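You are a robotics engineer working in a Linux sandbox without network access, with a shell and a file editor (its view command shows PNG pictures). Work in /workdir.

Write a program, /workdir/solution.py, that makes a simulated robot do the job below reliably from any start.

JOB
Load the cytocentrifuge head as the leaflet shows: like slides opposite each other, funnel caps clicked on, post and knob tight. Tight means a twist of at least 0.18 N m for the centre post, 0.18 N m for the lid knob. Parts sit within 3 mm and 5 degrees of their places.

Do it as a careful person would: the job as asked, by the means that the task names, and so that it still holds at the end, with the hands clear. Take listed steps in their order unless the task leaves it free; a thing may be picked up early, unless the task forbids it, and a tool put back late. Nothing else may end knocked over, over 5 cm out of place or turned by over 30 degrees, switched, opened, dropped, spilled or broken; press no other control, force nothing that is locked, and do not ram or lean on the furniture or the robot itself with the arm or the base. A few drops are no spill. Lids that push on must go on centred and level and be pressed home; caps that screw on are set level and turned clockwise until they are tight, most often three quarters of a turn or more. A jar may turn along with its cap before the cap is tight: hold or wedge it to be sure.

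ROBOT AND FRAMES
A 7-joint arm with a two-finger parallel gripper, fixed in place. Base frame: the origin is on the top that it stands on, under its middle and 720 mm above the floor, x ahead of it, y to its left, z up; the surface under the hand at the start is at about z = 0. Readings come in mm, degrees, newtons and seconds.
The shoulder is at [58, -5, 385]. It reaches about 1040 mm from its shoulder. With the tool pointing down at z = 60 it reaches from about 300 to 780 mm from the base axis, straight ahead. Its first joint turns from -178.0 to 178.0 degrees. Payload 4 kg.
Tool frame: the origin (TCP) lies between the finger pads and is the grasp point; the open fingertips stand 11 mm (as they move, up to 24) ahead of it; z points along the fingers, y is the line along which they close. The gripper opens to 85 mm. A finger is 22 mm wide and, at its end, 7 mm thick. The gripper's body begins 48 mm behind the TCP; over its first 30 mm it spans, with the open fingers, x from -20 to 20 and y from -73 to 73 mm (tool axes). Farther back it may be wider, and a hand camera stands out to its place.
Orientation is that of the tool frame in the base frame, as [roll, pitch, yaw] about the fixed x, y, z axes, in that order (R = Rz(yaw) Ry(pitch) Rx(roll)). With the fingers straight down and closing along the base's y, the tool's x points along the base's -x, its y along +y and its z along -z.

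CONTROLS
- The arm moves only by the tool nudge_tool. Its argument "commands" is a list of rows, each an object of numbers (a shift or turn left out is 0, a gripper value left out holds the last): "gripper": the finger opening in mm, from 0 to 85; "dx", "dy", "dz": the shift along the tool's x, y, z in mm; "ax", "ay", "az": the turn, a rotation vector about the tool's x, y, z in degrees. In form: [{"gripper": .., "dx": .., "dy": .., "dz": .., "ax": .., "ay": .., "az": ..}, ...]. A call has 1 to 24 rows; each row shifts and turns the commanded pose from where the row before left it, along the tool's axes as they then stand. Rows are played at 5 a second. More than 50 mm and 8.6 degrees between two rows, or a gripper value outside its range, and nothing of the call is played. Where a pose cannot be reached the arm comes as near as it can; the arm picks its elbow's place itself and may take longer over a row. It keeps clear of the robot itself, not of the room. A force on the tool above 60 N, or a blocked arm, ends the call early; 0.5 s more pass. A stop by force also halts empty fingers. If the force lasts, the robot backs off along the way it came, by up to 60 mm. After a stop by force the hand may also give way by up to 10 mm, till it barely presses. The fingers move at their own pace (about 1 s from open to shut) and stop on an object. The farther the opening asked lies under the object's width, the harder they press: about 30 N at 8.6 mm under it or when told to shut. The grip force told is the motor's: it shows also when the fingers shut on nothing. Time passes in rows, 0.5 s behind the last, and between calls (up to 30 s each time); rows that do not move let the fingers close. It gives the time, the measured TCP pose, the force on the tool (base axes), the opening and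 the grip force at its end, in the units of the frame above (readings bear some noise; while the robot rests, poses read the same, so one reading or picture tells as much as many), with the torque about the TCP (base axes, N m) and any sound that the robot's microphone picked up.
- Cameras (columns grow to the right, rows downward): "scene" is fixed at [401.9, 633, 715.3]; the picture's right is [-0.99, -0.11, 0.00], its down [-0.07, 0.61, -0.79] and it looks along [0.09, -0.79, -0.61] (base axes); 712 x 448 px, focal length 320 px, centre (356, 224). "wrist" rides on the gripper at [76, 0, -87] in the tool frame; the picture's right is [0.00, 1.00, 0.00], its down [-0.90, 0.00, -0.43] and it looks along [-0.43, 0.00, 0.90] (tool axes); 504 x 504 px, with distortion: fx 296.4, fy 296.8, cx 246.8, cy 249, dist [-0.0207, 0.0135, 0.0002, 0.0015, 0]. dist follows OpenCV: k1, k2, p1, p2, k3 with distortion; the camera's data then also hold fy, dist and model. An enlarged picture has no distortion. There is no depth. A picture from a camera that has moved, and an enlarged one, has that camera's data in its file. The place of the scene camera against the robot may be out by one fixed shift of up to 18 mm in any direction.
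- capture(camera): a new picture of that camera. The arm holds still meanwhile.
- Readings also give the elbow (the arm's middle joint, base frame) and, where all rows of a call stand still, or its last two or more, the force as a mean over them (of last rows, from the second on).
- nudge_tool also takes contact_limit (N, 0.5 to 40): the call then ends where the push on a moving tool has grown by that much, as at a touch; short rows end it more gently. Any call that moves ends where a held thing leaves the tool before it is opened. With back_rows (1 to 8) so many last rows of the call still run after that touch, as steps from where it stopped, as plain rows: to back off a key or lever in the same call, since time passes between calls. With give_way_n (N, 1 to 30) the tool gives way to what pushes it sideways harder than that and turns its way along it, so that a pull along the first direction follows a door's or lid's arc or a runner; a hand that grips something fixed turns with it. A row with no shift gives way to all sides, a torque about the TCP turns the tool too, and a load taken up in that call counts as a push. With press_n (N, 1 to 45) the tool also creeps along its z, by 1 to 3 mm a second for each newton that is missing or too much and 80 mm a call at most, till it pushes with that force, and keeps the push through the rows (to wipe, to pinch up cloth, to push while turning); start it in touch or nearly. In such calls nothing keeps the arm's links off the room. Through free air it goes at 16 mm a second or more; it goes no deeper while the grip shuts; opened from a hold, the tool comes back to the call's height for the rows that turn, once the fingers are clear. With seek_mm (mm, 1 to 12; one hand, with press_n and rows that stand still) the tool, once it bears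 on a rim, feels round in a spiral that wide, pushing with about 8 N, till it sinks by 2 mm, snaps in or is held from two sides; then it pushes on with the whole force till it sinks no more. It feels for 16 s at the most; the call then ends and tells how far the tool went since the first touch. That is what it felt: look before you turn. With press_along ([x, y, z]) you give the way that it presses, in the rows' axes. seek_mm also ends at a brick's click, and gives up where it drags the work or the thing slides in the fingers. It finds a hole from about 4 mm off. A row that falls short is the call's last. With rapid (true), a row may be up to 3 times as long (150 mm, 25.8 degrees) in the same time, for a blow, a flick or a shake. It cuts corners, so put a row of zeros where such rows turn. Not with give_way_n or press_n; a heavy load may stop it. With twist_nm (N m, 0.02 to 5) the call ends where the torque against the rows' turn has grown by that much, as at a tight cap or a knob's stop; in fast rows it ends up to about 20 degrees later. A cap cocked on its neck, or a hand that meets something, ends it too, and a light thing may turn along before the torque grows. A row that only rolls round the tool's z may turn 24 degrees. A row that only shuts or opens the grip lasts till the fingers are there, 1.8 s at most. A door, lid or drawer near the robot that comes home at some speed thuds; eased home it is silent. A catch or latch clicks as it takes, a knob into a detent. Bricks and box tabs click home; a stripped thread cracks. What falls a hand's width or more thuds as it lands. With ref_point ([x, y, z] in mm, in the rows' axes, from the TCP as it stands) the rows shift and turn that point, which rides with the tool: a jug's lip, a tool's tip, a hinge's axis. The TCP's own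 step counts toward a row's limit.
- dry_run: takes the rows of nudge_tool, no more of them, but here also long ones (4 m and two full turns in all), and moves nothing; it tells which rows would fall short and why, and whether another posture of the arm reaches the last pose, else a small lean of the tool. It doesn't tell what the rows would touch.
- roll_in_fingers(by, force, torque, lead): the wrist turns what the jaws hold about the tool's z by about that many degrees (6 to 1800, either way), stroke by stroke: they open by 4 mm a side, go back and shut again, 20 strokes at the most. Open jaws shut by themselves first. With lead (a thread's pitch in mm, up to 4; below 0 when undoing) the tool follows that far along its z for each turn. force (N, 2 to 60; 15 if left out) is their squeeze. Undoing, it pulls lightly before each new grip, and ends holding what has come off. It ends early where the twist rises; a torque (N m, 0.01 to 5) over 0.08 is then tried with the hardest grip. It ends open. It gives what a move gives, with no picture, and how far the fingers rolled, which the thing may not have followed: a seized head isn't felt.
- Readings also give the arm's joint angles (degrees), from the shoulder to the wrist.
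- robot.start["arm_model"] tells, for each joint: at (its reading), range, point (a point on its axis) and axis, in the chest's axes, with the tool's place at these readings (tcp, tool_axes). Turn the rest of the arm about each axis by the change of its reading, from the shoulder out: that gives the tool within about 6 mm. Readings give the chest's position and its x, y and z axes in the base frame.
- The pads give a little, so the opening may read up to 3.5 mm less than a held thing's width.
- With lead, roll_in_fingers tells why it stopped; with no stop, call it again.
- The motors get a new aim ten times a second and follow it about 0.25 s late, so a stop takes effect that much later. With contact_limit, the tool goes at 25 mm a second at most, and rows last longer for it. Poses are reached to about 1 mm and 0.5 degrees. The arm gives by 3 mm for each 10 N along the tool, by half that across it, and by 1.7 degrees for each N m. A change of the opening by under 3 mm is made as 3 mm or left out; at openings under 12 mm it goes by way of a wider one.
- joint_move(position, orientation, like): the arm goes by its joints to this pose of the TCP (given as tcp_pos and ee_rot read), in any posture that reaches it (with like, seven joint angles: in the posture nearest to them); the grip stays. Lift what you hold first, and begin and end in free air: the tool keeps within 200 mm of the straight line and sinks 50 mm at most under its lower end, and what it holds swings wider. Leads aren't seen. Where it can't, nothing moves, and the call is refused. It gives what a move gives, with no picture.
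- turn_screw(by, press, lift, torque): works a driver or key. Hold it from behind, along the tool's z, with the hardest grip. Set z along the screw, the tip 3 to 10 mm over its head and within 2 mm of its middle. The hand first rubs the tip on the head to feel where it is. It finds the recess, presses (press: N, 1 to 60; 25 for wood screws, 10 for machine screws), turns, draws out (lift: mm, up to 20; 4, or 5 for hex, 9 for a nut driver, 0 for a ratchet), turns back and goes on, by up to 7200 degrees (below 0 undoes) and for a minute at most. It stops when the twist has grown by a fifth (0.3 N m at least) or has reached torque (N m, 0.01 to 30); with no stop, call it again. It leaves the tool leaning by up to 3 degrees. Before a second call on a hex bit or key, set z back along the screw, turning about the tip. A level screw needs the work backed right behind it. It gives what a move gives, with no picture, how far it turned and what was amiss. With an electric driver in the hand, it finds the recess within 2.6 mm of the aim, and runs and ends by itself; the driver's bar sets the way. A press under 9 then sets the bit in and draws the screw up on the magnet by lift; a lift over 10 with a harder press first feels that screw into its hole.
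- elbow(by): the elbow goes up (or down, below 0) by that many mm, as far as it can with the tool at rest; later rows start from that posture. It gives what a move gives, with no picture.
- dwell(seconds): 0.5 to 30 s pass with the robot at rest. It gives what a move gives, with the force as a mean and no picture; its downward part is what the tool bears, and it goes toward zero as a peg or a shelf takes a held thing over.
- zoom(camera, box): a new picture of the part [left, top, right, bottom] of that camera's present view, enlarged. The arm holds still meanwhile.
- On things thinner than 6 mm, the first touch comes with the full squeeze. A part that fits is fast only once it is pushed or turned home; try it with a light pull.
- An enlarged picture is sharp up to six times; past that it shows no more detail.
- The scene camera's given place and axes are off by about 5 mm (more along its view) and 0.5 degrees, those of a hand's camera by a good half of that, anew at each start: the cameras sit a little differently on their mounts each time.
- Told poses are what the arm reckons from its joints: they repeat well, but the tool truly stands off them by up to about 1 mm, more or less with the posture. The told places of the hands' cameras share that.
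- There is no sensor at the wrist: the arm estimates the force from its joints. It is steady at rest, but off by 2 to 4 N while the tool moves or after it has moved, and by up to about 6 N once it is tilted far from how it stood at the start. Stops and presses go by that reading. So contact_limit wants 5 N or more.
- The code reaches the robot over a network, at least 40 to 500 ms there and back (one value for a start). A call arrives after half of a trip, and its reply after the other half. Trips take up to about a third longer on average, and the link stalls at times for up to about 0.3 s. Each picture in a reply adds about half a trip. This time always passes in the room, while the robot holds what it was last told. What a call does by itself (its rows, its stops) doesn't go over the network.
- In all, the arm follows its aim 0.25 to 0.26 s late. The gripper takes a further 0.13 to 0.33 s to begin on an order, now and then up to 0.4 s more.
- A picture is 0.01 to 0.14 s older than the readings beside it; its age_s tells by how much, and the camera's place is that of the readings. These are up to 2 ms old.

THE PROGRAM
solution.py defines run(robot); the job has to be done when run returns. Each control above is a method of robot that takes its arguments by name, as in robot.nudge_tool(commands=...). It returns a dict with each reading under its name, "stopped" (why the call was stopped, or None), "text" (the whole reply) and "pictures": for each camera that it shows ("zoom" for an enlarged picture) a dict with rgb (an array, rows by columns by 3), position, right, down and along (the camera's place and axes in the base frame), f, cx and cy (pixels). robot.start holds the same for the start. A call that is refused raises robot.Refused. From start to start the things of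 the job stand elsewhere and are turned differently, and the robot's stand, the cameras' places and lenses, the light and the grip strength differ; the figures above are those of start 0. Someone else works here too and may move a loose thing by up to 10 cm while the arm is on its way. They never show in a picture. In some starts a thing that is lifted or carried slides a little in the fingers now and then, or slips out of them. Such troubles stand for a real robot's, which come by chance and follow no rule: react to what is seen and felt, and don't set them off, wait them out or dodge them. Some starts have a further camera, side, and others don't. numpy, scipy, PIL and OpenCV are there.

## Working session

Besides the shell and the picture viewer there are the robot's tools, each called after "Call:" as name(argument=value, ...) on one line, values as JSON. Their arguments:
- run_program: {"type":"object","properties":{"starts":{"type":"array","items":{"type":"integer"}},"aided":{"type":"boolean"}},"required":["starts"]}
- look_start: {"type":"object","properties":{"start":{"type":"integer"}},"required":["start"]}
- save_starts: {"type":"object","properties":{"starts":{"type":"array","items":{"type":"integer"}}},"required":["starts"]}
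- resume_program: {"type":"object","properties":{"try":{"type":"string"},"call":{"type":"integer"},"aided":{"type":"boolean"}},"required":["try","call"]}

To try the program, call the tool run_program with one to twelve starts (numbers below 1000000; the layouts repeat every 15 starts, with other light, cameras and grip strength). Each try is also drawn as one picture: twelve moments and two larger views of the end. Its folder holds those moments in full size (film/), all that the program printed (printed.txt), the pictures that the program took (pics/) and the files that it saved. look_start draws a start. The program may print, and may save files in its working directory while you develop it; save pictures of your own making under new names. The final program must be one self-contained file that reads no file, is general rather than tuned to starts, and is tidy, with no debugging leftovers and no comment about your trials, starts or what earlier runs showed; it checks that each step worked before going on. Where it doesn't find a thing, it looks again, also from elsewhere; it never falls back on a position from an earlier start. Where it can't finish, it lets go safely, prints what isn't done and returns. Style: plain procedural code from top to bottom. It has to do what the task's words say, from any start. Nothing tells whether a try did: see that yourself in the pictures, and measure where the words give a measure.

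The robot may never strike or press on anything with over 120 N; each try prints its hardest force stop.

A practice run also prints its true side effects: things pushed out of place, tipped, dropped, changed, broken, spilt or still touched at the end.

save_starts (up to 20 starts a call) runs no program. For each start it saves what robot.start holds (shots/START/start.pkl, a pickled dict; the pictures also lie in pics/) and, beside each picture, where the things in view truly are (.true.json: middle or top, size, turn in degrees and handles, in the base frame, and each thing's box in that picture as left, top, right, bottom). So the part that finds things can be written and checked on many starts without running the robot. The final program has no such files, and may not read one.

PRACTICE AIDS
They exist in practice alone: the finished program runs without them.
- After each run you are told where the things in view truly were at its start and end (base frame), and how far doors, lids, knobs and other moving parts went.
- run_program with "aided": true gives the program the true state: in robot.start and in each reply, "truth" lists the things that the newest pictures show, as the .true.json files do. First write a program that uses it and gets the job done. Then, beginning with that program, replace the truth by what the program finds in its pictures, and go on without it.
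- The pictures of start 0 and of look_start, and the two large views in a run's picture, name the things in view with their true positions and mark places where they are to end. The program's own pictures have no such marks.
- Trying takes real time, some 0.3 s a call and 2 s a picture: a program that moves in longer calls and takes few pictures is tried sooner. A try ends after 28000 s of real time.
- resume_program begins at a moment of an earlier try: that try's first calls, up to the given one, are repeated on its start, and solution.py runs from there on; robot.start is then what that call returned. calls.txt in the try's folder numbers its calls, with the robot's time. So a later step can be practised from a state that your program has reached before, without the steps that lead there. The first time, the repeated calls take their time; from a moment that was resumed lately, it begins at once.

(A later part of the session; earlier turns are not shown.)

```bash
cd /workdir && cat src/c_vision.py src/d_motion.py
```

```text
# ---------------------------------------------------------------- matching a shape to pictures
# A view holds a picture without distortion, its camera's pose (x right, y down, z along) and the
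# solids that stand in its way.

def project(view, points):
    local = (points - view.camera[:3, 3]) @ view.camera[:3, :3]
    return local[..., :2] / np.maximum(local[..., 2:], 1.0) * view.focal + view.centre


def unproject(view, pixels, z):
    """Where the rays through these pixels meet the level z."""
    flat = (np.asarray(pixels, float) - view.centre) / view.focal
    rays = np.concatenate([flat, np.ones_like(flat[..., :1])], -1) @ view.camera[:3, :3].T
    return view.camera[:3, 3] + rays * ((z - view.camera[2, 3]) / np.minimum(rays[..., 2:], -1e-3))


def inside(view, pixels, margin=0):
    height, width = view.image.shape[:2]
    return ((pixels >= margin) & (pixels <= np.array([width, height]) - 1 - margin)).all(-1)


def hidden(points, eye, solids):
    result = np.zeros(points.shape[:-1], bool)
    for planes in solids:
        start = points @ planes[:, :3].T + planes[:, 3] + 0.06
        slope = (eye - points) @ planes[:, :3].T
        crossing = -start / np.where(np.abs(slope) < 1e-9, 1e-9, slope)
        enter = np.where(slope <= -1e-9, crossing, 0).max(-1).clip(0)
        leave = np.where(slope > -1e-9, crossing, 1).min(-1).clip(None, 1)
        result |= enter < leave
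    return result


def outline(model, frame, view, length=22, samples=8):
    """The shape's edges that a view shows, in pieces of about that many pixels: (piece, sample, xyz)."""
    eye = apply(inverse(frame), view.camera[:3, 3])
    step = length * np.linalg.norm(eye - 30 * UP) / view.focal
    lines = list(model.lines)
    for x, y, z0, r0, z1, r1 in model.drums:
        to_eye = eye - (x, y, z0)
        cosine = (r0 + (r1 - r0) / (z1 - z0) * to_eye[2]) / max(np.linalg.norm(to_eye[:2]), 1e-6)
        for side in (-1, 1) if abs(cosine) < 0.9 else ():
            out = heading(bearing(to_eye) + side * math.degrees(math.acos(cosine)))
            lines.append(np.array([(x, y, z0) + r0 * out, (x, y, z1) + r1 * out]))
    pieces = [np.zeros((0, samples, 3))]
    for a, b in lines:
        count = max(1, round(np.linalg.norm(b - a) / step))
        share = (np.arange(count * samples) + 1.5) / (count * samples + 2)
        pieces.append((a + share[:, None] * (b - a)).reshape(count, samples, 3))
    straight = np.concatenate(pieces)
    touching = sum((straight @ planes[:, :3].T + planes[:, 3]).max(-1).mean(-1) < 0.02 for planes in model.solids)
    pieces = [straight[np.broadcast_to(touching < 2, len(straight))]]
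    for x, y, z, radius in model.rings:
        count = max(6, round(2 * math.pi * radius / step))
        angle = np.arange(count * samples) * 2 * math.pi / (count * samples)
        ring = np.stack([x + radius * np.cos(angle), y + radius * np.sin(angle), np.full_like(angle, z)], -1)
        pieces.append(ring.reshape(count, samples, 3))
    pieces = np.concatenate(pieces)
    pixels = project(view, apply(frame, pieces))
    keep = inside(view, pixels, 3).all(1) & (np.linalg.norm(pixels[:, -1] - pixels[:, 0], axis=-1) > length / 5)
    pieces = pieces[keep]
    solids = model.solids + moved_solids(view.solids, inverse(frame))
    return pieces[~hidden(pieces[:, [0, samples // 2, -1]], eye, solids).any(1)]


def edge_field(view, blur):
    """Edge directions as the cosine and sine of twice the angle, near 1 in size on any clear edge."""
    if not view.fields:
        smooth = cv2.GaussianBlur(view.image.astype(np.float32), (0, 0), 1.1)
        gx, gy = cv2.Sobel(smooth, -1, 1, 0), cv2.Sobel(smooth, -1, 0, 1)
        energy = (gx * gx + gy * gy).sum(-1)
        field = np.dstack([(gx * gx - gy * gy).sum(-1), (2 * gx * gy).sum(-1)])
        view.fields[0] = (field / (energy + 6 * np.median(energy[::2, ::2]) + 1e-3)[..., None]).astype(np.float16)
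    if blur not in view.fields:
        view.fields[blur] = cv2.GaussianBlur(view.fields[0].astype(np.float32), (0, 0), blur).astype(np.float16)
    return view.fields[blur]


def agreement(view, pieces, rots, places, blur):
    """For each trial pose: how well the picture's edges run along the pieces."""
    if len(pieces) == 0:
        return np.zeros(len(rots))
    height, width = view.image.shape[:2]
    axes = view.camera[:3, :3].T
    to_camera = np.dstack([axes @ rots, (places - view.camera[:3, 3]) @ axes.T]).astype(np.float32)
    ends = np.vstack([np.concatenate([pieces[:, 0], pieces[:, -1]]).T, np.ones(2 * len(pieces))]).astype(np.float32)
    x, y, z = (to_camera[:, axis] @ ends for axis in range(3))
    scale = np.float32(view.focal) / np.maximum(z, 1)
    (u0, u1), (v0, v1) = np.hsplit(x * scale, 2), np.hsplit(y * scale, 2)
    column = ((u0 + u1) / 2 + float(view.centre[0])).round().astype(int)
    row = ((v0 + v1) / 2 + float(view.centre[1])).round().astype(int)
    seen = (column >= 0) & (column < width) & (row >= 0) & (row < height)
    field = edge_field(view, blur).reshape(-1, 2).take((row * width + column) * seen, axis=0).astype(np.float32)
    du, dv = u1 - u0, v1 - v0
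    value = (field[..., 0] * (dv * dv - du * du) - field[..., 1] * 2 * du * dv) / (du * du + dv * dv + 1e-9)
    return (value * seen).sum(1)


def varied(frame, changes, pivot):
    """Rotations and places of a pose after changes (shift, turn about a pivot), all in its own axes."""
    rots = frame[:3, :3] @ turn(changes[:, 3:])
    return rots, apply(frame, changes[:, :3] + pivot) - rots @ pivot


def changed(frame, change, pivot):
    rots, places = varied(frame, np.array([change]), pivot)
    return pose(places[0], rots[0])


def search(model, frame, views, span, pivot):
    """The best pose within a span about a guess, by a random search that narrows step by step."""
    random = np.random.default_rng(0)
    outlines = [outline(model, frame, view, 12, 2) for view in views]
    outlines = [pieces[random.permutation(len(pieces))[:170]] for pieces in outlines]
    changes = random.uniform(-1, 1, (3000, 6)) * span
    changes[:500] *= 0.3
    for blur, spread, count in ((4, 0.12, 50), (2.5, 0.06, 25), (1.5, 0.03, 10), (1, 0.015, 4), (1, 0, 1)):
        rots, places = varied(frame, changes, pivot)
        score = sum(agreement(view, pieces, rots, places, blur) for view, pieces in zip(views, outlines))
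        best = changes[np.argsort(-score)[:count]]
        changes = np.vstack([best, best[np.arange(1000) % count] + random.normal(0, spread, (1000, 6)) * span])
        changes = changes.clip(-1.3 * span, 1.3 * span)
    return changed(frame, best[0], pivot)


def find_edges(view, points, window):
    """For each piece: its normal, the offset of the edge found near it, and a weight."""
    pixels = project(view, points)
    along = pixels[:, -1] - pixels[:, 0]
    normal = along[:, ::-1] * (1, -1) / np.linalg.norm(along, axis=1, keepdims=True)
    offsets = np.arange(-window - 4, window + 5)
    grid = (pixels[:, :, None] + normal[:, None, None] * offsets[:, None]).astype(np.float32)
    strips = cv2.remap(view.image.astype(np.float32), grid.reshape(len(points), -1, 2), None, cv2.INTER_LINEAR,
                       borderMode=cv2.BORDER_REPLICATE).reshape(len(points), -1, len(offsets), 3)
    slope = np.linalg.norm(gaussian_filter1d(strips.mean(1), 1.0, axis=1, order=1), axis=-1)
    before, here, after = slope[:, 3:-5], slope[:, 4:-4], slope[:, 5:-3]
    floor = np.percentile(slope, 25) * 2.5 + 0.15
    strength = np.where((here > before) & (here >= after) & (here > floor), here / (here + 2 * floor), 0)
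    pick = (strength * np.exp(-(offsets[4:-4] / window) ** 2)).argmax(1)
    rows = np.arange(len(points))
    a, b, c = before[rows, pick], here[rows, pick], after[rows, pick]
    offset = offsets[4:-4][pick] + (0.5 * (a - c) / np.minimum(a - 2 * b + c, -1e-6)).clip(-0.5, 0.5)
    return normal, offset, strength[rows, pick]


def matches(model, frame, view, window):
    pieces = outline(model, frame, view)
    if len(pieces) == 0:
        return None
    normal, offset, weight = find_edges(view, apply(frame, pieces), window)
    return SimpleNamespace(view=view, points=pieces.mean(1), normal=normal, offset=offset, weight=weight,
                           goal=project(view, apply(frame, pieces.mean(1))) + normal * offset[:, None])


def misses(match, frame, view):
    return ((project(view, apply(frame, match.points)) - match.goal) * match.normal).sum(1) * match.weight


def share_seen(model, frame, views):
    """The share of the shape's visible edges that the pictures confirm."""
    found = [m for m in (matches(model, frame, view, 3) for view in views) if m]
    hits = sum(int(((np.abs(m.offset) < 1.6) & (m.weight > 0)).sum()) for m in found)
    return hits / max(12, sum(len(m.offset) for m in found))


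def refine(model, guess, frame, views, span, pivot):
    """Draws a pose near a guess onto the edges next to it; tells the share of the shape's edges seen there."""
    back = inverse(guess) @ frame
    change = np.concatenate([apply(back, pivot) - pivot, rotvec(back)])
    free = span > 0
    axes = np.diag(span)[free]

    def residuals(step):
        values = change + step @ axes
        trial = changed(guess, values, pivot)
        return np.concatenate([misses(m, trial, m.view) for m in found] + [values[free] / span[free]])

    for window in (5, 3, 3):
        found = [m for m in (matches(model, frame, view, window) for view in views) if m]
        step = least_squares(residuals, np.zeros(len(axes)), bounds=(-0.35, 0.35), loss="soft_l1", f_scale=0.4).x
        change = change + step @ axes
        frame = changed(guess, change, pivot)
    return frame, share_seen(model, frame, views)


def fit(model, guess, views, span, pivot=(0, 0, 0)):
    """The pose of a shape near a guess, and the share of its edges seen there.

    The span gives how far the guess may be off: along and about the shape's own x, y and z."""
    span, pivot = np.array(span, float), np.array(pivot, float)
    starts = (search(model, guess, views, span, pivot), guess)
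    return max((refine(model, guess, start, views, span, pivot) for start in starts), key=lambda result: result[1])


def mount_error_from(sights, frame):
    """How the camera truly sits, and the pose of one upright thing, from its matches in several views."""
    def unpack(values):
        return pose(values[:3], turn(values[3:6])), frame @ upright(values[6:9], values[9])

    def residuals(values):
        error, trial = unpack(values)
        for match in sights:
            match.view.camera = match.view.told @ error
        return np.concatenate([misses(m, trial, m.view) for m in sights] + [values / likely])

    likely = (3, 3, 3, 0.4, 0.4, 0.4, 50, 50, 0.1, 50)
    return unpack(least_squares(residuals, np.zeros(10), loss="soft_l1", f_scale=1.5).x)


# ---------------------------------------------------------------- moving the arm
# arm.tool is the measured pose of the tool and arm.aim the pose last commanded. While the fingers
# hold a part, arm.part is that thing and arm.hold its pose in the tool frame.

SHOULDER = np.array([60.0, 0.0, 385.0])
WRIST_TO_TCP = 310.0
REACH = (256.0, 724.0)
MOST_SWING = 68.0
CLEAR_HEIGHT = 165.0
ROW_KEYS = ("dx", "dy", "dz", "ax", "ay", "az")
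FINGERS_DOWN = np.diag([1.0, -1.0, -1.0])

arm = SimpleNamespace()


def hand(yaw, lean=0.0):
    """The tool pointing down with its camera towards yaw, the fingertips leaning towards that side."""
    return turn([0, 0, yaw]) @ FINGERS_DOWN @ turn([0, lean, 0])


def yaw_and_lean(tool):
    """Splits the tool's orientation into a yaw and a lean (a rotation vector in the tool's axes)."""
    axis = np.cross(-UP, tool[:3, 2])
    size = np.linalg.norm(axis)
    level = turn(-axis / max(size, 1e-9) * math.degrees(math.atan2(size, -tool[2, 2]))) @ tool[:3, :3]
    return yaw_of(level), rotvec(level.T @ tool[:3, :3])


def azimuth(frame):
    return bearing(frame[:3, 3] - SHOULDER)


def stretch(tool):
    return np.linalg.norm(tool[:3, 3] - WRIST_TO_TCP * tool[:3, 2] - SHOULDER)


def in_reach(tool):
    return REACH[0] <= stretch(tool) <= REACH[1]


def leaned_into_reach(tool, pivot=None):
    """Leans the tool about a point (its TCP if none is given) until the wrist is within the arm's reach."""
    pivot = pose(tool[:3, 3] if pivot is None else pivot)
    axis = np.cross(heading(azimuth(pivot)), UP)
    for _ in range(100):
        if in_reach(tool):
            break
        tool = pivot @ pose(rot=turn(axis * (0.5 if stretch(tool) > REACH[1] else -0.5))) @ inverse(pivot) @ tool
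    return tool


def note(reply):
    arm.tool = pose(reply["tcp_pos"], Rotation.from_euler("xyz", reply["ee_rot"], degrees=True).as_matrix())
    arm.swing, arm.roll = reply["joint angles"][2], reply["joint angles"][6]
    arm.force = np.array(reply["ft_force"])
    arm.opening = reply["opening"]
    arm.heard += str(reply.get("heard", ""))
    if arm.part is not None:
        arm.part.frame = arm.tool @ arm.hold
    return reply


def play(rows, **options):
    """Plays rows in as many calls as they need; tells why they stopped, if they did."""
    for first in range(0, len(rows), 24):
        stopped = note(arm.robot.nudge_tool(commands=rows[first:first + 24], **options))["stopped"]
        if stopped:
            arm.aim, arm.aim_known = arm.tool, False
        if arm.part is not None and arm.opening < arm.part.kind.width - 5.5:
            name, arm.part = arm.part.kind.name, None
            raise Trouble(f"the {name} has slipped out of the fingers")
        if stopped:
            return stopped
    return None


def rows_through(poses, step):
    rows, last = [], arm.aim
    for goal in poses:
        shift, spin = goal[:3, 3] - last[:3, 3], rotvec(inverse(last) @ goal)
        count = max(1, math.ceil(max(np.linalg.norm(shift) / step, np.linalg.norm(spin) / 8.3)))
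        for i in range(count):
            local = (last[:3, :3] @ turn(spin * i / count)).T @ shift
            rows.append(dict(zip(ROW_KEYS, (np.concatenate([local, spin]) / count).tolist())))
        last = goal
    return rows


def move(*poses, step=45, opening=None, **options):
    """Goes through poses in free air and comes to rest; tells why it stopped, if it did."""
    rows = rows_through(poses, step) + [{"dz": 0.0}] * 2
    if opening is not None:
        rows[0]["gripper"] = float(opening)
    stopped = play(rows, **options)
    if stopped:
        return stopped
    error = inverse(poses[-1]) @ arm.tool
    if np.linalg.norm(error[:3, 3]) > 5 or np.linalg.norm(rotvec(error)) > 3:
        arm.aim, arm.aim_known = arm.tool, False
        return "fell short"
    trust = 0.4 if arm.aim_known else 1.0
    arm.aim, arm.aim_known = poses[-1] @ pose(error[:3, 3] * trust, turn(rotvec(error) * trust)), True
    return None


def set_fingers(opening):
    play([{"gripper": float(opening)}, {"dz": 0.0}, {"dz": 0.0}])


def row_length():
    return 45 if arm.part is None else 30


def route(goal, other_way):
    """Poses that lead up, across and down to a goal. The hand turns the way that its last joint allows."""
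    (yaw0, lean0), (yaw1, lean1) = yaw_and_lean(arm.aim), yaw_and_lean(goal)
    roll0 = arm.roll + wrap(yaw0 - azimuth(arm.aim) - arm.roll)
    roll1 = wrap(yaw1 - azimuth(goal))
    if other_way:
        roll1 -= math.copysign(360, roll1)
    yaw0, yaw1 = azimuth(arm.aim) + roll0, azimuth(goal) + roll1
    below = 25 if arm.part is None else np.linalg.norm(arm.hold[:3, 3]) + 5
    start, end = arm.aim[:3, 3].copy(), goal[:3, 3].copy()
    start[2] = end[2] = max(start[2], end[2], CLEAR_HEIGHT + below)
    way, spin, tip = end - start, yaw1 - yaw0, lean1 - lean0
    count = math.ceil(max(np.linalg.norm(way) / row_length(), (abs(spin) + np.linalg.norm(tip)) / 8, 1))
    return [leaned_into_reach(pose(start + way * u, hand(yaw0 + spin * u) @ turn(lean0 + tip * u)))
            for u in np.linspace(0, 1, count + 1)] + [goal]


def head_for(goal, opening=None):
    """Goes to a goal over the things and keeps the elbow up; tells why it did not get there, if so."""
    stopped = None
    for _ in range(4):
        if abs(arm.swing) > MOST_SWING or "blocked" in str(stopped):
            note(arm.robot.elbow(by=200))
        stopped = move(*route(goal, stopped and abs(arm.roll) > 172), step=row_length(), opening=opening)
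        if not stopped or "force" in stopped:
            break
    return stopped


def travel(goal, opening=None):
    stopped = head_for(goal, opening)
    if stopped:
        raise Trouble(f"the arm did not get to {goal[:3, 3].round()}: {stopped}")


# ---------------------------------------------------------------- the hand camera

def camera_pose(picture):
    axes = np.column_stack([picture["right"], picture["down"], picture["along"]])
    return pose(picture["position"], Rotation.from_matrix(axes).as_matrix())


def begin(robot):
    arm.robot, arm.part, arm.hold, arm.heard = robot, None, None, ""
    note(robot.start)
    arm.aim, arm.aim_known = arm.tool, True
    picture = robot.start["pictures"]["wrist"]
    arm.mount = inverse(arm.tool) @ camera_pose(picture)
    arm.mount_error = np.eye(4)
    arm.lens = SimpleNamespace(focal=picture["f"], centre=np.array([picture["cx"], picture["cy"]]),
                               size=np.array(picture["rgb"].shape[1::-1]))


def enlarge(left, top, side):
    """A view of a square part of the hand camera's picture."""
    picture = arm.robot.zoom(camera="wrist", box=[left, top, left + side, top + side])["pictures"]["zoom"]
    told = camera_pose(picture)
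    return SimpleNamespace(image=np.array(picture["rgb"], np.uint8), told=told, camera=told @ arm.mount_error,
                           focal=picture["f"], centre=np.array([picture["cx"], picture["cy"]]) - 0.5,
                           solids=moved_solids(hand_shape(arm.opening).solids, arm.tool), fields={})


def look(model, frame, margin):
    """A view that just holds a shape at a pose, with a margin round it. It is at least 100 mm wide."""
    points = points_of(model)
    whole = SimpleNamespace(camera=arm.tool @ arm.mount @ arm.mount_error, **vars(arm.lens))
    pixels = project(whole, apply(frame, points)).clip(0, whole.size)
    scale = whole.focal / np.linalg.norm(whole.camera[:3, 3] - apply(frame, np.mean(points, 0)))
    wanted = max(np.ptp(pixels, axis=0).max() + 2 * margin * scale, 100 * scale)
    side = int(np.clip(wanted, whole.size.min() / 5, whole.size.min() - 8))
    left, top = ((pixels.min(0) + pixels.max(0) - side) / 2).clip(0, whole.size - side)
    return enlarge(int(left), int(top), side)


def camera_over(point, yaw, distance, slant=0.0):
    """The tool pose that puts the camera at a distance over a point, slanting towards the side of yaw."""
    eye = point + distance * (UP * math.cos(math.radians(slant)) + heading(yaw) * math.sin(math.radians(slant)))
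    return leaned_into_reach(pose(eye - hand(yaw) @ arm.mount[:3, 3], hand(yaw)), point)


SURVEYS = (((660, 22, (-32, 0, 32)), (430, 8, (48, 0, -48)), (330, -20, (-45, 5, 55))),
           ((400, -10, (70, 25, -22, -70)), (580, 12, (-50, -17, 17, 50)), (720, 28, (18, -18))))


def survey(round_):
    """Views of the whole work space from above; each round takes them from other places."""
    views = []
    side = int(0.62 * arm.lens.size.min())
    for radius, lean, bearings in SURVEYS[round_]:
        for towards in bearings:
            place = SHOULDER * (1, 1, 0) + radius * heading(towards) + 335 * UP
            head_for(leaned_into_reach(pose(place, hand(towards, lean))))
            views += [enlarge(left, 0, side) for left in (0, int(arm.lens.size[0]) - side)]
    return views
```

```bash
cd /workdir && cat src/e_finding.py src/f_planning.py
```

```text
# ---------------------------------------------------------------- finding the things

TRAY_TOP = 4.0
MAP_STEP = 1.25
FARTHEST = 985.0
AROUND_HEAD = 530.0


def kind(name, model, count, period, level, hues=(), width=0, tip=0, entry=0, slack=2.0, holder=None, bulk=None):
    """What is known of one kind of part.

    period: the turn after which it looks the same again (0 if round); level: the height of its most
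    telling edges; width and tip: how wide the fingers meet it and how high over its foot they end;
    entry: how high over its seat it first engages; slack: how high it may stand when it is let go;
    holder: what hides its foot on the tray; bulk: the room it takes, where the model does not tell."""
    points = points_of(model)
    return SimpleNamespace(name=name, model=model, count=count, period=period, level=level, hues=hues, width=width,
                           opening=width + 18, tip=tip, entry=entry, slack=slack, holder=holder, bulk=bulk or model,
                           resting=joined(model, edgeless(holder)) if holder else model,
                           points=points, height=points[:, 2].max(), radius=np.linalg.norm(points[:, :2], axis=1).max())


KINDS = {k.name: k for k in (
    kind("bowl", BOWL, 1, 90, 40.5, bulk=BOWL_WALL),
    kind("plate", PLATE, 1, 90, 18, (215,), 47.4, 9, 21),
    kind("post", POST, 1, 0, 69, (44,), 25.5, 43, 16, 7),
    kind("clip", CLIP, 4, 360, 55, (), 34, 34, 12, holder=box((-20, 20), (-11, 11), (0, 7))),
    kind("slide", SLIDE, 4, 180, 76, (-12, 47), 26, 61, 52, 3, holder=box((-16, 16), (-5, 5), (0, 25))),
    kind("funnel", FUNNEL, 4, 360, 66, (), 22, 52.5, 46, 3, holder=box((-16, 16), (-5, 5), (0, 14))),
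    kind("cap", CAP, 4, 0, 11.6, (134,), 28, 1.5, 9, 4),
    kind("lid", LID, 1, 0, 95, (), 38, 80, 32, 2.5, bulk=joined(LID, drum(0, 96, 77, 96))),
    kind("knob", KNOB, 1, 0, 21.7, (3,), 34, 8, 14, 8))}

world = SimpleNamespace()


def white_of(views):
    pixels = np.concatenate([view.image[::8, ::8].reshape(-1, 3) for view in views]) + 1.0
    return np.median(pixels / pixels.mean(1, keepdims=True), 0)


def hue_mask(image, hue):
    hsv = cv2.cvtColor(image / (255 * world.white).astype(np.float32), cv2.COLOR_RGB2HSV)
    return (np.abs(wrap(hsv[..., 0] - hue)) < 16) & (hsv[..., 1] > 0.25) & (hsv[..., 2] > 0.08)


def templates(of_kind):
    """The middle of the edges on the kind's level, and for each trial yaw a filter that answers to them."""
    above = SimpleNamespace(camera=pose((0, 0, 5000), FINGERS_DOWN), focal=5000, centre=np.full(2, 200.0),
                            image=np.zeros((400, 400)), solids=[])
    pieces = outline(of_kind.model, np.eye(4), above, 2, 2)
    pieces = pieces[(np.abs(pieces[..., 2] - of_kind.level) < 4).all(1)] @ np.array([1, 1j, 0])
    middle = pieces.mean()
    half = int(np.abs(pieces - middle).max() / MAP_STEP) + 2
    filters = {}
    for yaw in range(0, 1 if of_kind.name in ("bowl", "funnel") else min(of_kind.period, 180) or 1, 15):
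        turned = (pieces - middle) * np.exp(1j * math.radians(yaw)) / MAP_STEP
        at, along = turned.mean(1) + half * (1 + 1j), turned[:, 1] - turned[:, 0]
        kernel = np.zeros((2 * half + 1, 2 * half + 1), complex)
        cells = at.imag.round().astype(int), at.real.round().astype(int)
        np.add.at(kernel, cells, -(along / abs(along)) ** 2 / len(at))
        filters[yaw] = np.dstack([kernel.real, kernel.imag]).astype(np.float32)
    return np.array([middle.real, middle.imag, of_kind.level]), filters


def sightings(of_kind, filters, view, level):
    """Places where a view, laid flat on the kind's level, shows its edges and colour: (score, place, yaw)."""
    height, width = view.image.shape[:2]
    corners = unproject(view, [(0, 0), (width, 0), (0, height), (width, height)], level)
    low = np.max([corners.min(0)[:2], view.camera[:2, 3] - 450, (-100, -750)], 0)
    high = np.min([corners.max(0)[:2], view.camera[:2, 3] + 450, (1100, 750)], 0)
    if (high - low).min() < 30:
        return []
    grid = np.dstack(np.meshgrid(np.arange(low[0], high[0], MAP_STEP), np.arange(low[1], high[1], MAP_STEP), level))
    pixels = project(view, grid).astype(np.float32)
    flat = SimpleNamespace(image=cv2.remap(view.image, pixels, None, cv2.INTER_LINEAR, borderMode=cv2.BORDER_REFLECT),
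                           fields={})
    shown = inside(view, pixels, 2)
    field = edge_field(flat, 1).astype(np.float32) * shown[..., None]
    if of_kind.hues:
        coloured = sum(hue_mask(flat.image, hue) for hue in of_kind.hues) * shown
        shown = cv2.blur(coloured.astype(np.float32), (17, 17) if of_kind.name != "slide" else (5, 5)) > 0.2
    if not shown.any():
        return []
    half = len(filters[0]) // 2
    field = np.pad(field, ((half, half), (half, half), (0, 0)))
    answers = np.array([cv2.matchTemplate(field, kernel, cv2.TM_CCORR) for kernel in filters.values()])
    score = answers.max(0) * shown
    peaks = np.argwhere((score == cv2.dilate(score, np.ones((15, 15)))) & (score > 0.12))
    return [(score[r, c], grid[r, c], list(filters)[answers[:, r, c].argmax()]) for r, c in peaks]


def best_views(views, point, count):
    """The views that look most steeply down on a point, each from another place."""
    chosen = []
    for view in sorted(views, key=lambda view: np.linalg.norm(view.camera[:2, 3] - point[:2])):
        if (len(chosen) < count and all(apart(view.camera, other.camera) > 10 for other in chosen)
                and inside(view, project(view, point), 14)):
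            chosen.append(view)
    return chosen


def overlaps(frame, things):
    return any(apart(frame, thing.frame) < max(24, thing.kind.radius) for thing in things)


def could_stand(frame, taken):
    """Whether a place is within reach, free, and, once other things are known, beside the head."""
    return (apart(frame, pose(SHOULDER)) < FARTHEST and not overlaps(frame, taken)
            and (not taken or apart(frame, world.bowl.frame) < AROUND_HEAD))


def colour_shares(of_kind, rots, places, views):
    """For each of the kind's hues and each trial pose: the share of spots just under its level that show it."""
    spots = np.array([(x * of_kind.width, 0, of_kind.level - z) for x in (-0.4, -0.2, 0, 0.2, 0.4) for z in (2, 6, 10)])
    points = np.einsum("nij,pj->npi", rots, spots) + places[:, None]
    colours = np.hstack([cv2.remap(view.image, project(view, points).astype(np.float32), None, cv2.INTER_LINEAR)
                         for view in views])
    return np.array([hue_mask(colours, hue).mean(1) for hue in of_kind.hues])


def rough_fit(of_kind, guess, views):
    """The pose within a few mm of a guess that the views bear out best, and its score."""
    steps = np.array([(x, y, 0, 0, 0, a) for x in range(-8, 9, 2) for y in range(-8, 9, 2) for a in (-6, 0, 6)])
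    rots, places = varied(guess, steps, np.zeros(3))
    outlines = [outline(of_kind.resting, guess, view, 12, 2) for view in views]
    score = sum(agreement(view, pieces, rots, places, 1) for view, pieces in zip(views, outlines))
    score = score / (10 + sum(map(len, outlines)))
    if of_kind.hues:
        score = score + colour_shares(of_kind, rots, places, views).max(0) / 2
    return score.max(), pose(places[score.argmax()], rots[score.argmax()])


def candidates(of_kind, views, taken, foot):
    """Rough poses where a thing of a kind may stand, the likeliest first, each with the views that show it."""
    middle, filters = templates(of_kind)
    seen = [s for view in views for s in sightings(of_kind, filters, view, foot + of_kind.level)]
    tried, guesses = [], []
    for _, place, yaw in sorted(seen, key=lambda s: -s[0]):
        yaws = {"bowl": (-30, 0, 30), "funnel": range(0, 360, 20), "clip": (yaw, yaw + 180)}.get(of_kind.name, (yaw,))
        if len(guesses) * len(yaws) > 400:
            break
        if not could_stand(pose(place), taken) or any(
                np.linalg.norm(place - other) < 7 and abs(wrap(yaw - turned, 180)) < 8 for other, turned in tried):
            continue
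        tried.append((place, yaw))
        near = best_views(views, place, 3)
        if near:
            trials = [rough_fit(of_kind, upright(place, trial) @ pose(-middle), near) for trial in yaws]
            guesses.append((*max(trials, key=lambda trial: trial[0]), near))
    return [(guess, middle, near) for _, guess, near in sorted(guesses, key=lambda g: -g[0])]


def detect(of_kind, views, count, taken=(), foot=TRAY_TOP):
    """What the views show of standing things of a kind, the likeliest first, away from the things taken.

    A find is sure if two views bear it out well. The search ends at so many sure ones."""
    found, tries = [], 0
    for guess, middle, near in candidates(of_kind, views, taken, foot):
        if tries >= 3 * count + 6 or sum(thing.sure for thing in found) >= count:
            break
        if overlaps(guess, [thing for thing in found if thing.share > 0.7]):
            continue
        tries += 1
        frame, share = fit(of_kind.resting, guess, near, (3, 3, 0, 0, 0, 15 * bool(of_kind.period)), middle)
        hue = None
        if of_kind.hues:
            colours = colour_shares(of_kind, frame[None, :3, :3], frame[None, :3, 3], near)[:, 0]
            share, hue = (share + colours.max()) / 2, of_kind.hues[colours.argmax()]
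        share *= 1 if len(near) > 1 else 0.85
        if share > 0.42:
            found.append(SimpleNamespace(kind=of_kind, frame=frame, home=frame, share=share, sure=share > 0.86,
                                         hue=hue, placed=False))
    found.sort(key=lambda thing: -thing.share)
    return [thing for i, thing in enumerate(found) if not overlaps(thing.frame, found[:i])]


# ---------------------------------------------------------------- choosing a grasp

HOVER = 40.0
# The jaws must meet a part squarely, or it twists and binds in its holder. The funnel's cup has eight
# flats; it may also be held by the two edges that lie in line with its back.
TWISTS = {"clip": (90, -90), "slide": (90, -90), "funnel": (90, *np.arange(-157.5, 180, 45))}


def grasp_pose(thing, twist, lean, rise):
    """The tool on a thing: turned from its x axis by twist, leaning, with the fingertips at the kind's height."""
    k = thing.kind
    rot = hand(yaw_of(thing.frame) + twist, lean)
    corner = apply(thing.frame, (0, CUP_Y if k.name == "funnel" else 0, k.tip + rise))
    aside = np.clip(11 * lean / 30 - math.copysign(3, twist), -11, 11) if k.name == "funnel" else 0
    lift = (11 - abs(aside)) * abs(math.sin(math.radians(lean)))
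    return pose(corner + lift * UP + rot @ (aside, 0, -fingertip(k.width)), rot)


def backed_off(tool, distance):
    return tool @ pose((0, 0, -distance))


def look_pose(thing, grasp):
    return leaned_into_reach(backed_off(grasp, max(55, thing.kind.height - thing.kind.tip + 30)))


def distance_to(points, solids):
    return min((points @ planes[:, :3].T + planes[:, 3]).max(1).min() for planes in solids)


def obstacles_near(frame, but):
    """Edge points and solids of all that the hand could meet near a pose."""
    shapes = [(t.kind.bulk, t.frame) for t in world.things
              if t is not but and apart(t.frame, frame) < 240] + [(PEDESTAL, np.eye(4))]
    return SimpleNamespace(points=np.concatenate([apply(at, points_of(model)) for model, at in shapes]),
                           solids=[planes for model, at in shapes for planes in moved_solids(model.solids, at)])


def hand_at(opening):
    model = joined(hand_shape(opening), CAMERA_HOUSING)
    return SimpleNamespace(points=points_of(model), solids=model.solids)


def clearance(tool, the_hand, obstacles):
    return min(distance_to(apply(tool, the_hand.points), obstacles.solids),
               distance_to(apply(inverse(tool), obstacles.points), the_hand.solids))


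def roll_of(tool):
    return abs(wrap(yaw_and_lean(tool)[0] - azimuth(tool)))


def drawback(of_kind, twist, lean, tool):
    """Counts against a grasp: a lean, a wrist near its stop, and a funnel held by edges or with its foot unseen."""
    cost = abs(lean) + roll_of(tool) / 60 + 20 * (roll_of(tool) > 165)
    if of_kind.name == "funnel":
        cost += abs(wrap(twist - 90, 180)) / 4 + 14 * (twist == 90) + 40 * (twist < 0 or lean > 8)
    return cost


def grasps(thing):
    """The grasps (twist, lean, rise) that reach a thing without touching anything, the best first."""
    k = thing.kind
    others = obstacles_near(thing.frame, thing)
    itself = SimpleNamespace(points=apply(thing.frame, k.points), solids=moved_solids(k.model.solids, thing.frame))
    wide, narrow = hand_at(k.opening), hand_at(k.width + 5)
    options = []
    for twist in TWISTS.get(k.name, range(-180, 180, 15)):
        for lean in range(-54, 55, 2):
            tool = grasp_pose(thing, twist, lean, 0)
            if in_reach(tool) and in_reach(shifted(tool, 35 * UP)):
                options.append((drawback(k, twist, lean, tool), twist, lean))
    for _, twist, lean in sorted(options):
        for rise in (0, 3):
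            tool = grasp_pose(thing, twist, lean, rise)
            if (clearance(tool, narrow, itself) > 1.2 and clearance(tool, wide, others) > 2.5
                    and clearance(look_pose(thing, tool), wide, others) > 8):
                yield twist, lean, rise
                break


def release_opening(of_kind):
    return of_kind.width + 9


def best_place(thing, hold, places, obstacles):
    """Of some places (host, seat in its frame), the one that the hand can best bring a thing to with this hold."""
    the_hand = hand_at(release_opening(thing.kind))
    rated = []
    for rank, (host, seat) in enumerate(places):
        tool = host.frame @ seat @ inverse(hold)
        if in_reach(tool) and in_reach(shifted(tool, (thing.kind.entry + HOVER) * UP)):
            room = clearance(tool, the_hand, obstacles)
            if room > 2:
                rated.append((roll_of(tool) / 90 + 4 * (roll_of(tool) > 165) - min(room, 10), rank))
    return places[min(rated)[1]] if rated else None


def plan(thing, places):
    """A grasp and one of the places that go together, or None."""
    obstacles = obstacles_near(places[0][0].frame, thing)
    for grasp in grasps(thing):
        place = best_place(thing, inverse(grasp_pose(thing, *grasp)) @ thing.frame, places, obstacles)
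        if place:
            return grasp, place
    return None
```

```bash
cd /workdir && cat src/g_handling.py
```

```text
# ---------------------------------------------------------------- keeping track of the things

SEEN = 0.56


def things_of(name, placed):
    """The placed or the loose things of a kind, the nearest to the robot first."""
    return sorted((t for t in world.things if t.kind.name == name and t.placed == placed),
                  key=lambda t: apart(t.frame, pose(SHOULDER)))


def head_anchor():
    """The thing that best shows where the head stands."""
    return (things_of("plate", True) or [world.bowl])[0]


def relocate(thing, frame):
    """Gives a thing its new pose. What is built into the head goes along with it."""
    if thing is head_anchor():
        change = frame @ inverse(thing.frame)
        for other in world.things:
            if other.placed and other is not thing:
                other.frame = change @ other.frame
    thing.frame = frame


def measure(thing, views, span, model=None, pivot=None):
    """Fits a thing near its last pose, with its neighbours in the way: the pose and the share of edges seen."""
    solids = [planes for other in world.things if other is not thing and apart(other.frame, thing.frame) < 180
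              for planes in moved_solids(other.kind.model.solids, other.frame)]
    views = [SimpleNamespace(**{**vars(view), "solids": view.solids + solids}) for view in views]
    span = np.array(span, float) * (1, 1, 1, 1, 1, bool(thing.kind.period))
    pivot = (0, 0, thing.kind.height / 2) if pivot is None else pivot
    return fit(model or thing.kind.model, thing.frame, views, span, pivot)


def grip_point(of_kind):
    return np.array([0, CUP_Y * (of_kind.name == "funnel"), of_kind.tip + 5])


def measure_loose(thing):
    """Measures a loose thing in a new view, also as if it were turned otherwise; tells the share seen."""
    k, before = thing.kind, thing.frame
    view, pivot = look(k.model, before, 12), grip_point(k) * (1, 1, 0)
    fits = []
    for yaw in {"clip": (0, 180), "funnel": (0, -20, 20)}.get(k.name, (0,)):
        thing.frame = changed(before, (0, 0, 0, 0, 0, yaw), pivot)
        fits.append(measure(thing, [view], (8, 8, 0, 2 * (k.name == "slide"), 0, 14), k.resting, pivot))
    frame, share = max(fits, key=lambda result: result[1])
    thing.frame = frame if share > SEEN else before
    return share


def confirmed(thing):
    """Checks a doubtful find from high above before the hand goes down to it.

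    It takes one very clear view, or two fair ones that agree: a picture on the leaflet gives neither."""
    last_share = 0
    for side in (0, 70):
        head_for(camera_over(apply(thing.frame, 30 * UP), azimuth(thing.frame) + side, 400, 11))
        before, share = thing.frame, measure_loose(thing)
        thing.frame = upright(thing.frame[:3, 3], yaw_of(thing.frame))
        agreed = min(share, last_share) > SEEN and apart(before, thing.frame) < 3
        if share > 0.87 or agreed and (share + last_share) / 2 > 0.66:
            return True
        last_share = share
    return False


def views_around(frame):
    """Wide views of a place from three sides, one after the other."""
    for side in (0, 90, -90):
        head_for(camera_over(frame[:3, 3] * (1, 1, 0), azimuth(frame) + side, 430, 8))
        yield [look(shape(rings=[(0, 0, 30, 170)]), upright(frame[:3, 3] * (1, 1, 0)), 0)]


def find_head():
    """Looks for the head when it is not where it was: first around that place, then everywhere."""
    anchor, views = head_anchor(), []
    for more in itertools.chain(views_around(anchor.frame), (survey(n) for n in (0, 1))):
        views += more
        found = detect(anchor.kind, views, 1, foot=anchor.frame[2, 3])
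        if found and found[0].share > (0.7 if len(views) < 3 else 0.55):
            turned = wrap(yaw_of(found[0].frame) - yaw_of(anchor.frame), anchor.kind.period)
            return relocate(anchor, upright(found[0].frame[:3, 3], yaw_of(anchor.frame) + turned))
    raise Trouble("the bowl is not to be found")


def head_stands_still():
    """Checks from above that the head stands about where it stood, and looks for it if not."""
    anchor = head_anchor()
    frame, share = measure(anchor, [look(anchor.kind.model, anchor.frame, 5)], (4, 4, 1, 0, 0, 3))
    if share < SEEN:
        find_head()
    elif apart(frame, anchor.frame) > 2.2:
        relocate(anchor, upright((*frame[:2, 3], anchor.frame[2, 3]), yaw_of(frame)))
    return share >= SEEN


def calibrate():
    """Measures the bowl's hub from four sides, which also shows how the camera truly sits on the hand."""
    bowl, sights = world.bowl, []
    for side, distance, slant in ((0, 300, 15), (-130, 170, 25), (-45, 170, 5), (45, 170, 30), (130, 170, 15)):
        head_for(camera_over(apply(bowl.frame, 30 * UP), azimuth(bowl.frame) + side, distance, slant))
        model = HUB if sights else BOWL
        view = look(model, bowl.frame, 14)
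        frame, share = measure(bowl, [view], (9, 9, 4, 0, 0, 5 if sights else 45), model)
        if share < SEEN:
            return False
        if not sights:
            bowl.frame = upright(frame[:3, 3] * (1, 1, 0), yaw_of(frame))
        sights.append(matches(model, frame, view, 3))
    error, frame = mount_error_from(sights, bowl.frame)
    if max(np.median(np.abs(misses(m, frame, m.view))) for m in sights) > 3:
        return False
    arm.mount_error, bowl.frame = error, frame
    return True


def take_stock(views, round_):
    """Finds all the loose things anew in the views of one survey, and takes the other survey if any is missing."""
    world.things = [thing for thing in world.things if thing.placed]
    for last in (False, True):
        for name in ("plate", "post", "knob", "cap", "lid", "funnel", "slide", "clip"):
            missing = KINDS[name].count - sum(thing.kind.name == name for thing in world.things)
            for thing in detect(KINDS[name], views, missing, world.things)[:missing + 3] if missing else ():
                if missing and (thing.sure or confirmed(thing)) and not overlaps(thing.frame, world.things):
                    world.things.append(thing)
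                    missing -= 1
        if last or len(world.things) == sum(k.count for k in KINDS.values()):
            return
        views = views + survey(1 - round_)


def find_things():
    views = survey(0)
    world.white = white_of(views)
    world.things = detect(KINDS["bowl"], views, 1, foot=0)[:1]
    if not world.things or world.things[0].share < 0.65:
        world.things = detect(KINDS["bowl"], views + survey(1), 1, foot=0)[:1]
    if not world.things:
        raise Trouble("the bowl is not to be found")
    world.bowl = world.things[0]
    world.bowl.placed = True
    for _ in range(4):
        if calibrate():
            for view in views:
                view.camera = view.told @ arm.mount_error
            return take_stock(views, 0)
        find_head()
    raise Trouble("the bowl's hub could not be measured")


# ---------------------------------------------------------------- taking and placing a part

def let_go():
    """Opens the fingers and draws them back clear of the thing that they held."""
    thing, arm.part = arm.part, None
    set_fingers(release_opening(thing.kind))
    move(look_pose(thing, arm.tool))


def inspect(thing, grasp):
    """Measures a thing from just behind a grasp; tells whether it is turned about as the grasp supposes."""
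    k, before = thing.kind, thing.frame
    travel(look_pose(thing, grasp_pose(thing, *grasp)), opening=k.opening)
    if thing.placed:
        frame, share = measure(thing, [look(k.model, before, 12)], (4, 4, 5, 0, 0, 5))
        thing.frame = frame if share > SEEN else before
    else:
        share = measure_loose(thing)
    if share <= SEEN:
        raise Trouble(f"the {k.name} is not where it was")
    return abs(wrap(yaw_of(thing.frame) - yaw_of(before))) < 12


def grip(thing, grasp):
    """Closes the fingers on a thing that has just been inspected."""
    k = thing.kind
    tool = grasp_pose(thing, *grasp)
    if move(look_pose(thing, tool), tool, contact_limit=12):
        move(look_pose(thing, tool))
        raise Trouble(f"the fingers met something on their way to the {k.name}")
    set_fingers(0)
    arm.part, arm.hold = thing, inverse(arm.tool) @ thing.frame
    if abs(arm.opening - k.width + 1) > 4:
        let_go()
        raise Trouble(f"the fingers did not close on the {k.name}")


def take(thing, grasp):
    """Grips a thing and lifts it. If it does not come freely, it is put down again."""
    grip(thing, grasp)
    way = UP if thing.placed or thing.kind.holder else -arm.aim[:3, 2]
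    thing.home, thing.placed = thing.home if thing.placed else thing.frame, False
    if move(shifted(arm.aim, 14 * way), step=7):
        move(shifted(arm.aim, -14 * way), step=2, contact_limit=9)
        let_go()
        raise Trouble(f"the {thing.kind.name} sticks where it stands")
    move(shifted(arm.aim, 21 * way), step=12)


def at_gripped_depth(frame, gripped, pivot, view):
    """Shifts a pose of the held part along the line of sight, which one view measures poorly.

    A part slides downward in the fingers, not across them: that way it stays where it was gripped."""
    sight = apply(frame, pivot) - view.camera[:3, 3]
    sight /= np.linalg.norm(sight)
    across = np.cross(arm.tool[:3, 1], UP)
    off, slope = (apply(frame, pivot) - apply(gripped, pivot)) @ across, sight @ across
    return shifted(frame, -np.clip(off * slope / (slope ** 2 + 0.07), -3.5, 3.5) * sight)


def measure_hold(view):
    """Measures how the held part sits in the fingers. It counts as tipped only if that fits clearly better.

    For the funnel, whose foot lies far from the grip, even a slight tip is measured."""
    thing, gripped, pivot = arm.part, arm.part.frame, grip_point(arm.part.kind)
    frame, share = measure(thing, [view], (4, 4, 9, 0, 0, 5), pivot=pivot)
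    if share < 0.8:
        tipped, tipped_share = measure(thing, [view], (4, 4, 9, 10, 10, 8), pivot=pivot)
        if tipped_share > share + 0.12:
            frame, share = tipped, tipped_share
    if thing.kind.name == "funnel":
        thing.frame = frame
        frame, share = measure(thing, [view], (2, 2, 3, 3, 3, 3), pivot=pivot)
    if share < SEEN:
        raise Trouble(f"the {thing.kind.name} does not sit in the fingers as it should")
    thing.frame = at_gripped_depth(frame, gripped, pivot, view)
    arm.hold = inverse(arm.tool) @ thing.frame


def tool_for(seat, rise):
    """The tool pose that holds the part so high over a seat."""
    return shifted(seat, rise * UP) @ inverse(arm.hold)


def hover_over(seat, entry):
    """Holds the part over a seat, measures its hold, and gives a view of both."""
    travel(tool_for(seat, entry + HOVER))
    mouth = shape(rings=[(0, 0, z, 22) for z in (entry - 25, entry)])
    view = look(joined(moved(arm.part.kind.model, pose((entry + HOVER) * UP)), mouth), seat, 5)
    measure_hold(view)
    return view


def lower(seat, entry, attempt):
    """Lowers the held part to a touch, slowly where it enters and where it lands; tells how high it stands.

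    A funnel, which turns easily in the fingers, pauses twice just after the entry and gives up there
    if it bears a few newtons."""
    wary = arm.part.kind.name == "funnel"
    goal = tool_for(seat, entry + 4)
    for _ in range(3):
        if move(goal) or apart(arm.tool, goal) < 0.55:
            break
    rises = [entry + 4.0]
    while rises[-1] > -7:
        rises.append(rises[-1] - (5 if 7 < rises[-1] < entry - 6 else 1.4))
    most = arm.force[2] + 2.8 + attempt
    for steps in np.split(np.diff(rises), (5, 7) if wary else 1):
        if move(*[shifted(arm.aim, drop * UP) for drop in np.cumsum(steps)], contact_limit=9) or arm.force[2] > most:
            break
    return arm.part.frame[2, 3] - seat[2, 3]


def set_down(frame):
    """Stands the held part on a free spot or in an empty holder."""
    thing = arm.part
    entry = points_of(thing.kind.holder)[:, 2].max() if thing.kind.holder else 0
    for attempt in range(5):
        view = hover_over(frame, entry)
        if thing.kind.name == "funnel":
            place = SimpleNamespace(kind=thing.kind, frame=frame)
            holder, share = measure(place, [view], (2.5, 2.5, 0, 0, 0, 2), FUNNEL_HOLDER, (0, 0, 0))
            frame = holder if share > 0.7 else frame
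        if lower(frame, entry, attempt) < 3:
            let_go()
            thing.frame = frame
            return
        move(tool_for(frame, entry + HOVER), step=12)
    raise Trouble(f"the {thing.kind.name} cannot be set down")


def put_back():
    """Frees the hand: what it holds goes back to where it stood, by sight or else by touch."""
    try:
        if arm.part is not None:
            set_down(arm.part.home)
    except Trouble as trouble:
        print(trouble)
        if arm.part is not None:
            home = arm.part.home
            travel(leaned_into_reach(tool_for(home, 70), apply(home, 70 * UP)))
            move(leaned_into_reach(tool_for(home, -8), apply(home, -8 * UP)), step=3, contact_limit=9)
            let_go()


def insert(host, seat):
    """Brings the held part into a seat, which is given in the frame of its host."""
    k = arm.part.kind
    for attempt in range(5):
        above = tool_for(host.frame @ seat, CLEAR_HEIGHT - (host.frame @ seat)[2, 3])
        travel(leaned_into_reach(above @ pose((-125, 0, 0)) if host is world.bowl else above))
        if not head_stands_still():
            continue
        before, view = host.frame, hover_over(host.frame @ seat, k.entry)
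        if host is not world.bowl:
            frame, share = measure(host, [view], (2.5, 2.5, 0, 0, 0, 2))
            if share < SEEN:
                continue
            relocate(host, frame)
        if -3.5 < lower(host.frame @ seat, k.entry, attempt) < k.slack:
            return
        move(tool_for(host.frame @ seat, k.entry + HOVER), step=12)
        relocate(host, before)
    raise Trouble(f"the {k.name} does not go into its seat")


def stands_in(thing, seat, slack):
    """Looks, from other sides too if need be, whether a thing that has been let go stands in its seat."""
    model = LID_GRIP if thing.kind.name == "lid" else thing.kind.model
    in_bowl = inverse(world.bowl.frame) @ seat
    for side in (None, 90, -90):
        thing.frame = upright(thing.frame[:3, 3], yaw_of(thing.frame))
        if side:
            head_for(camera_over(apply(thing.frame, thing.kind.height * UP), azimuth(thing.frame) + side, 200, 15))
            if not head_stands_still():
                continue
        seat = world.bowl.frame @ in_bowl
        frame, share = measure(thing, [look(model, thing.frame, 8)], (5, 5, 3, 0, 0, 5), model)
        if share > SEEN:
            thing.frame = frame
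            turned = abs(wrap(yaw_of(frame) - yaw_of(seat))) if thing.kind.period else 0
            if apart(frame, seat) < 2.8 and frame[2, 3] - seat[2, 3] < slack + 1 and turned < 5:
                thing.frame = seat
                return True
    return False
```

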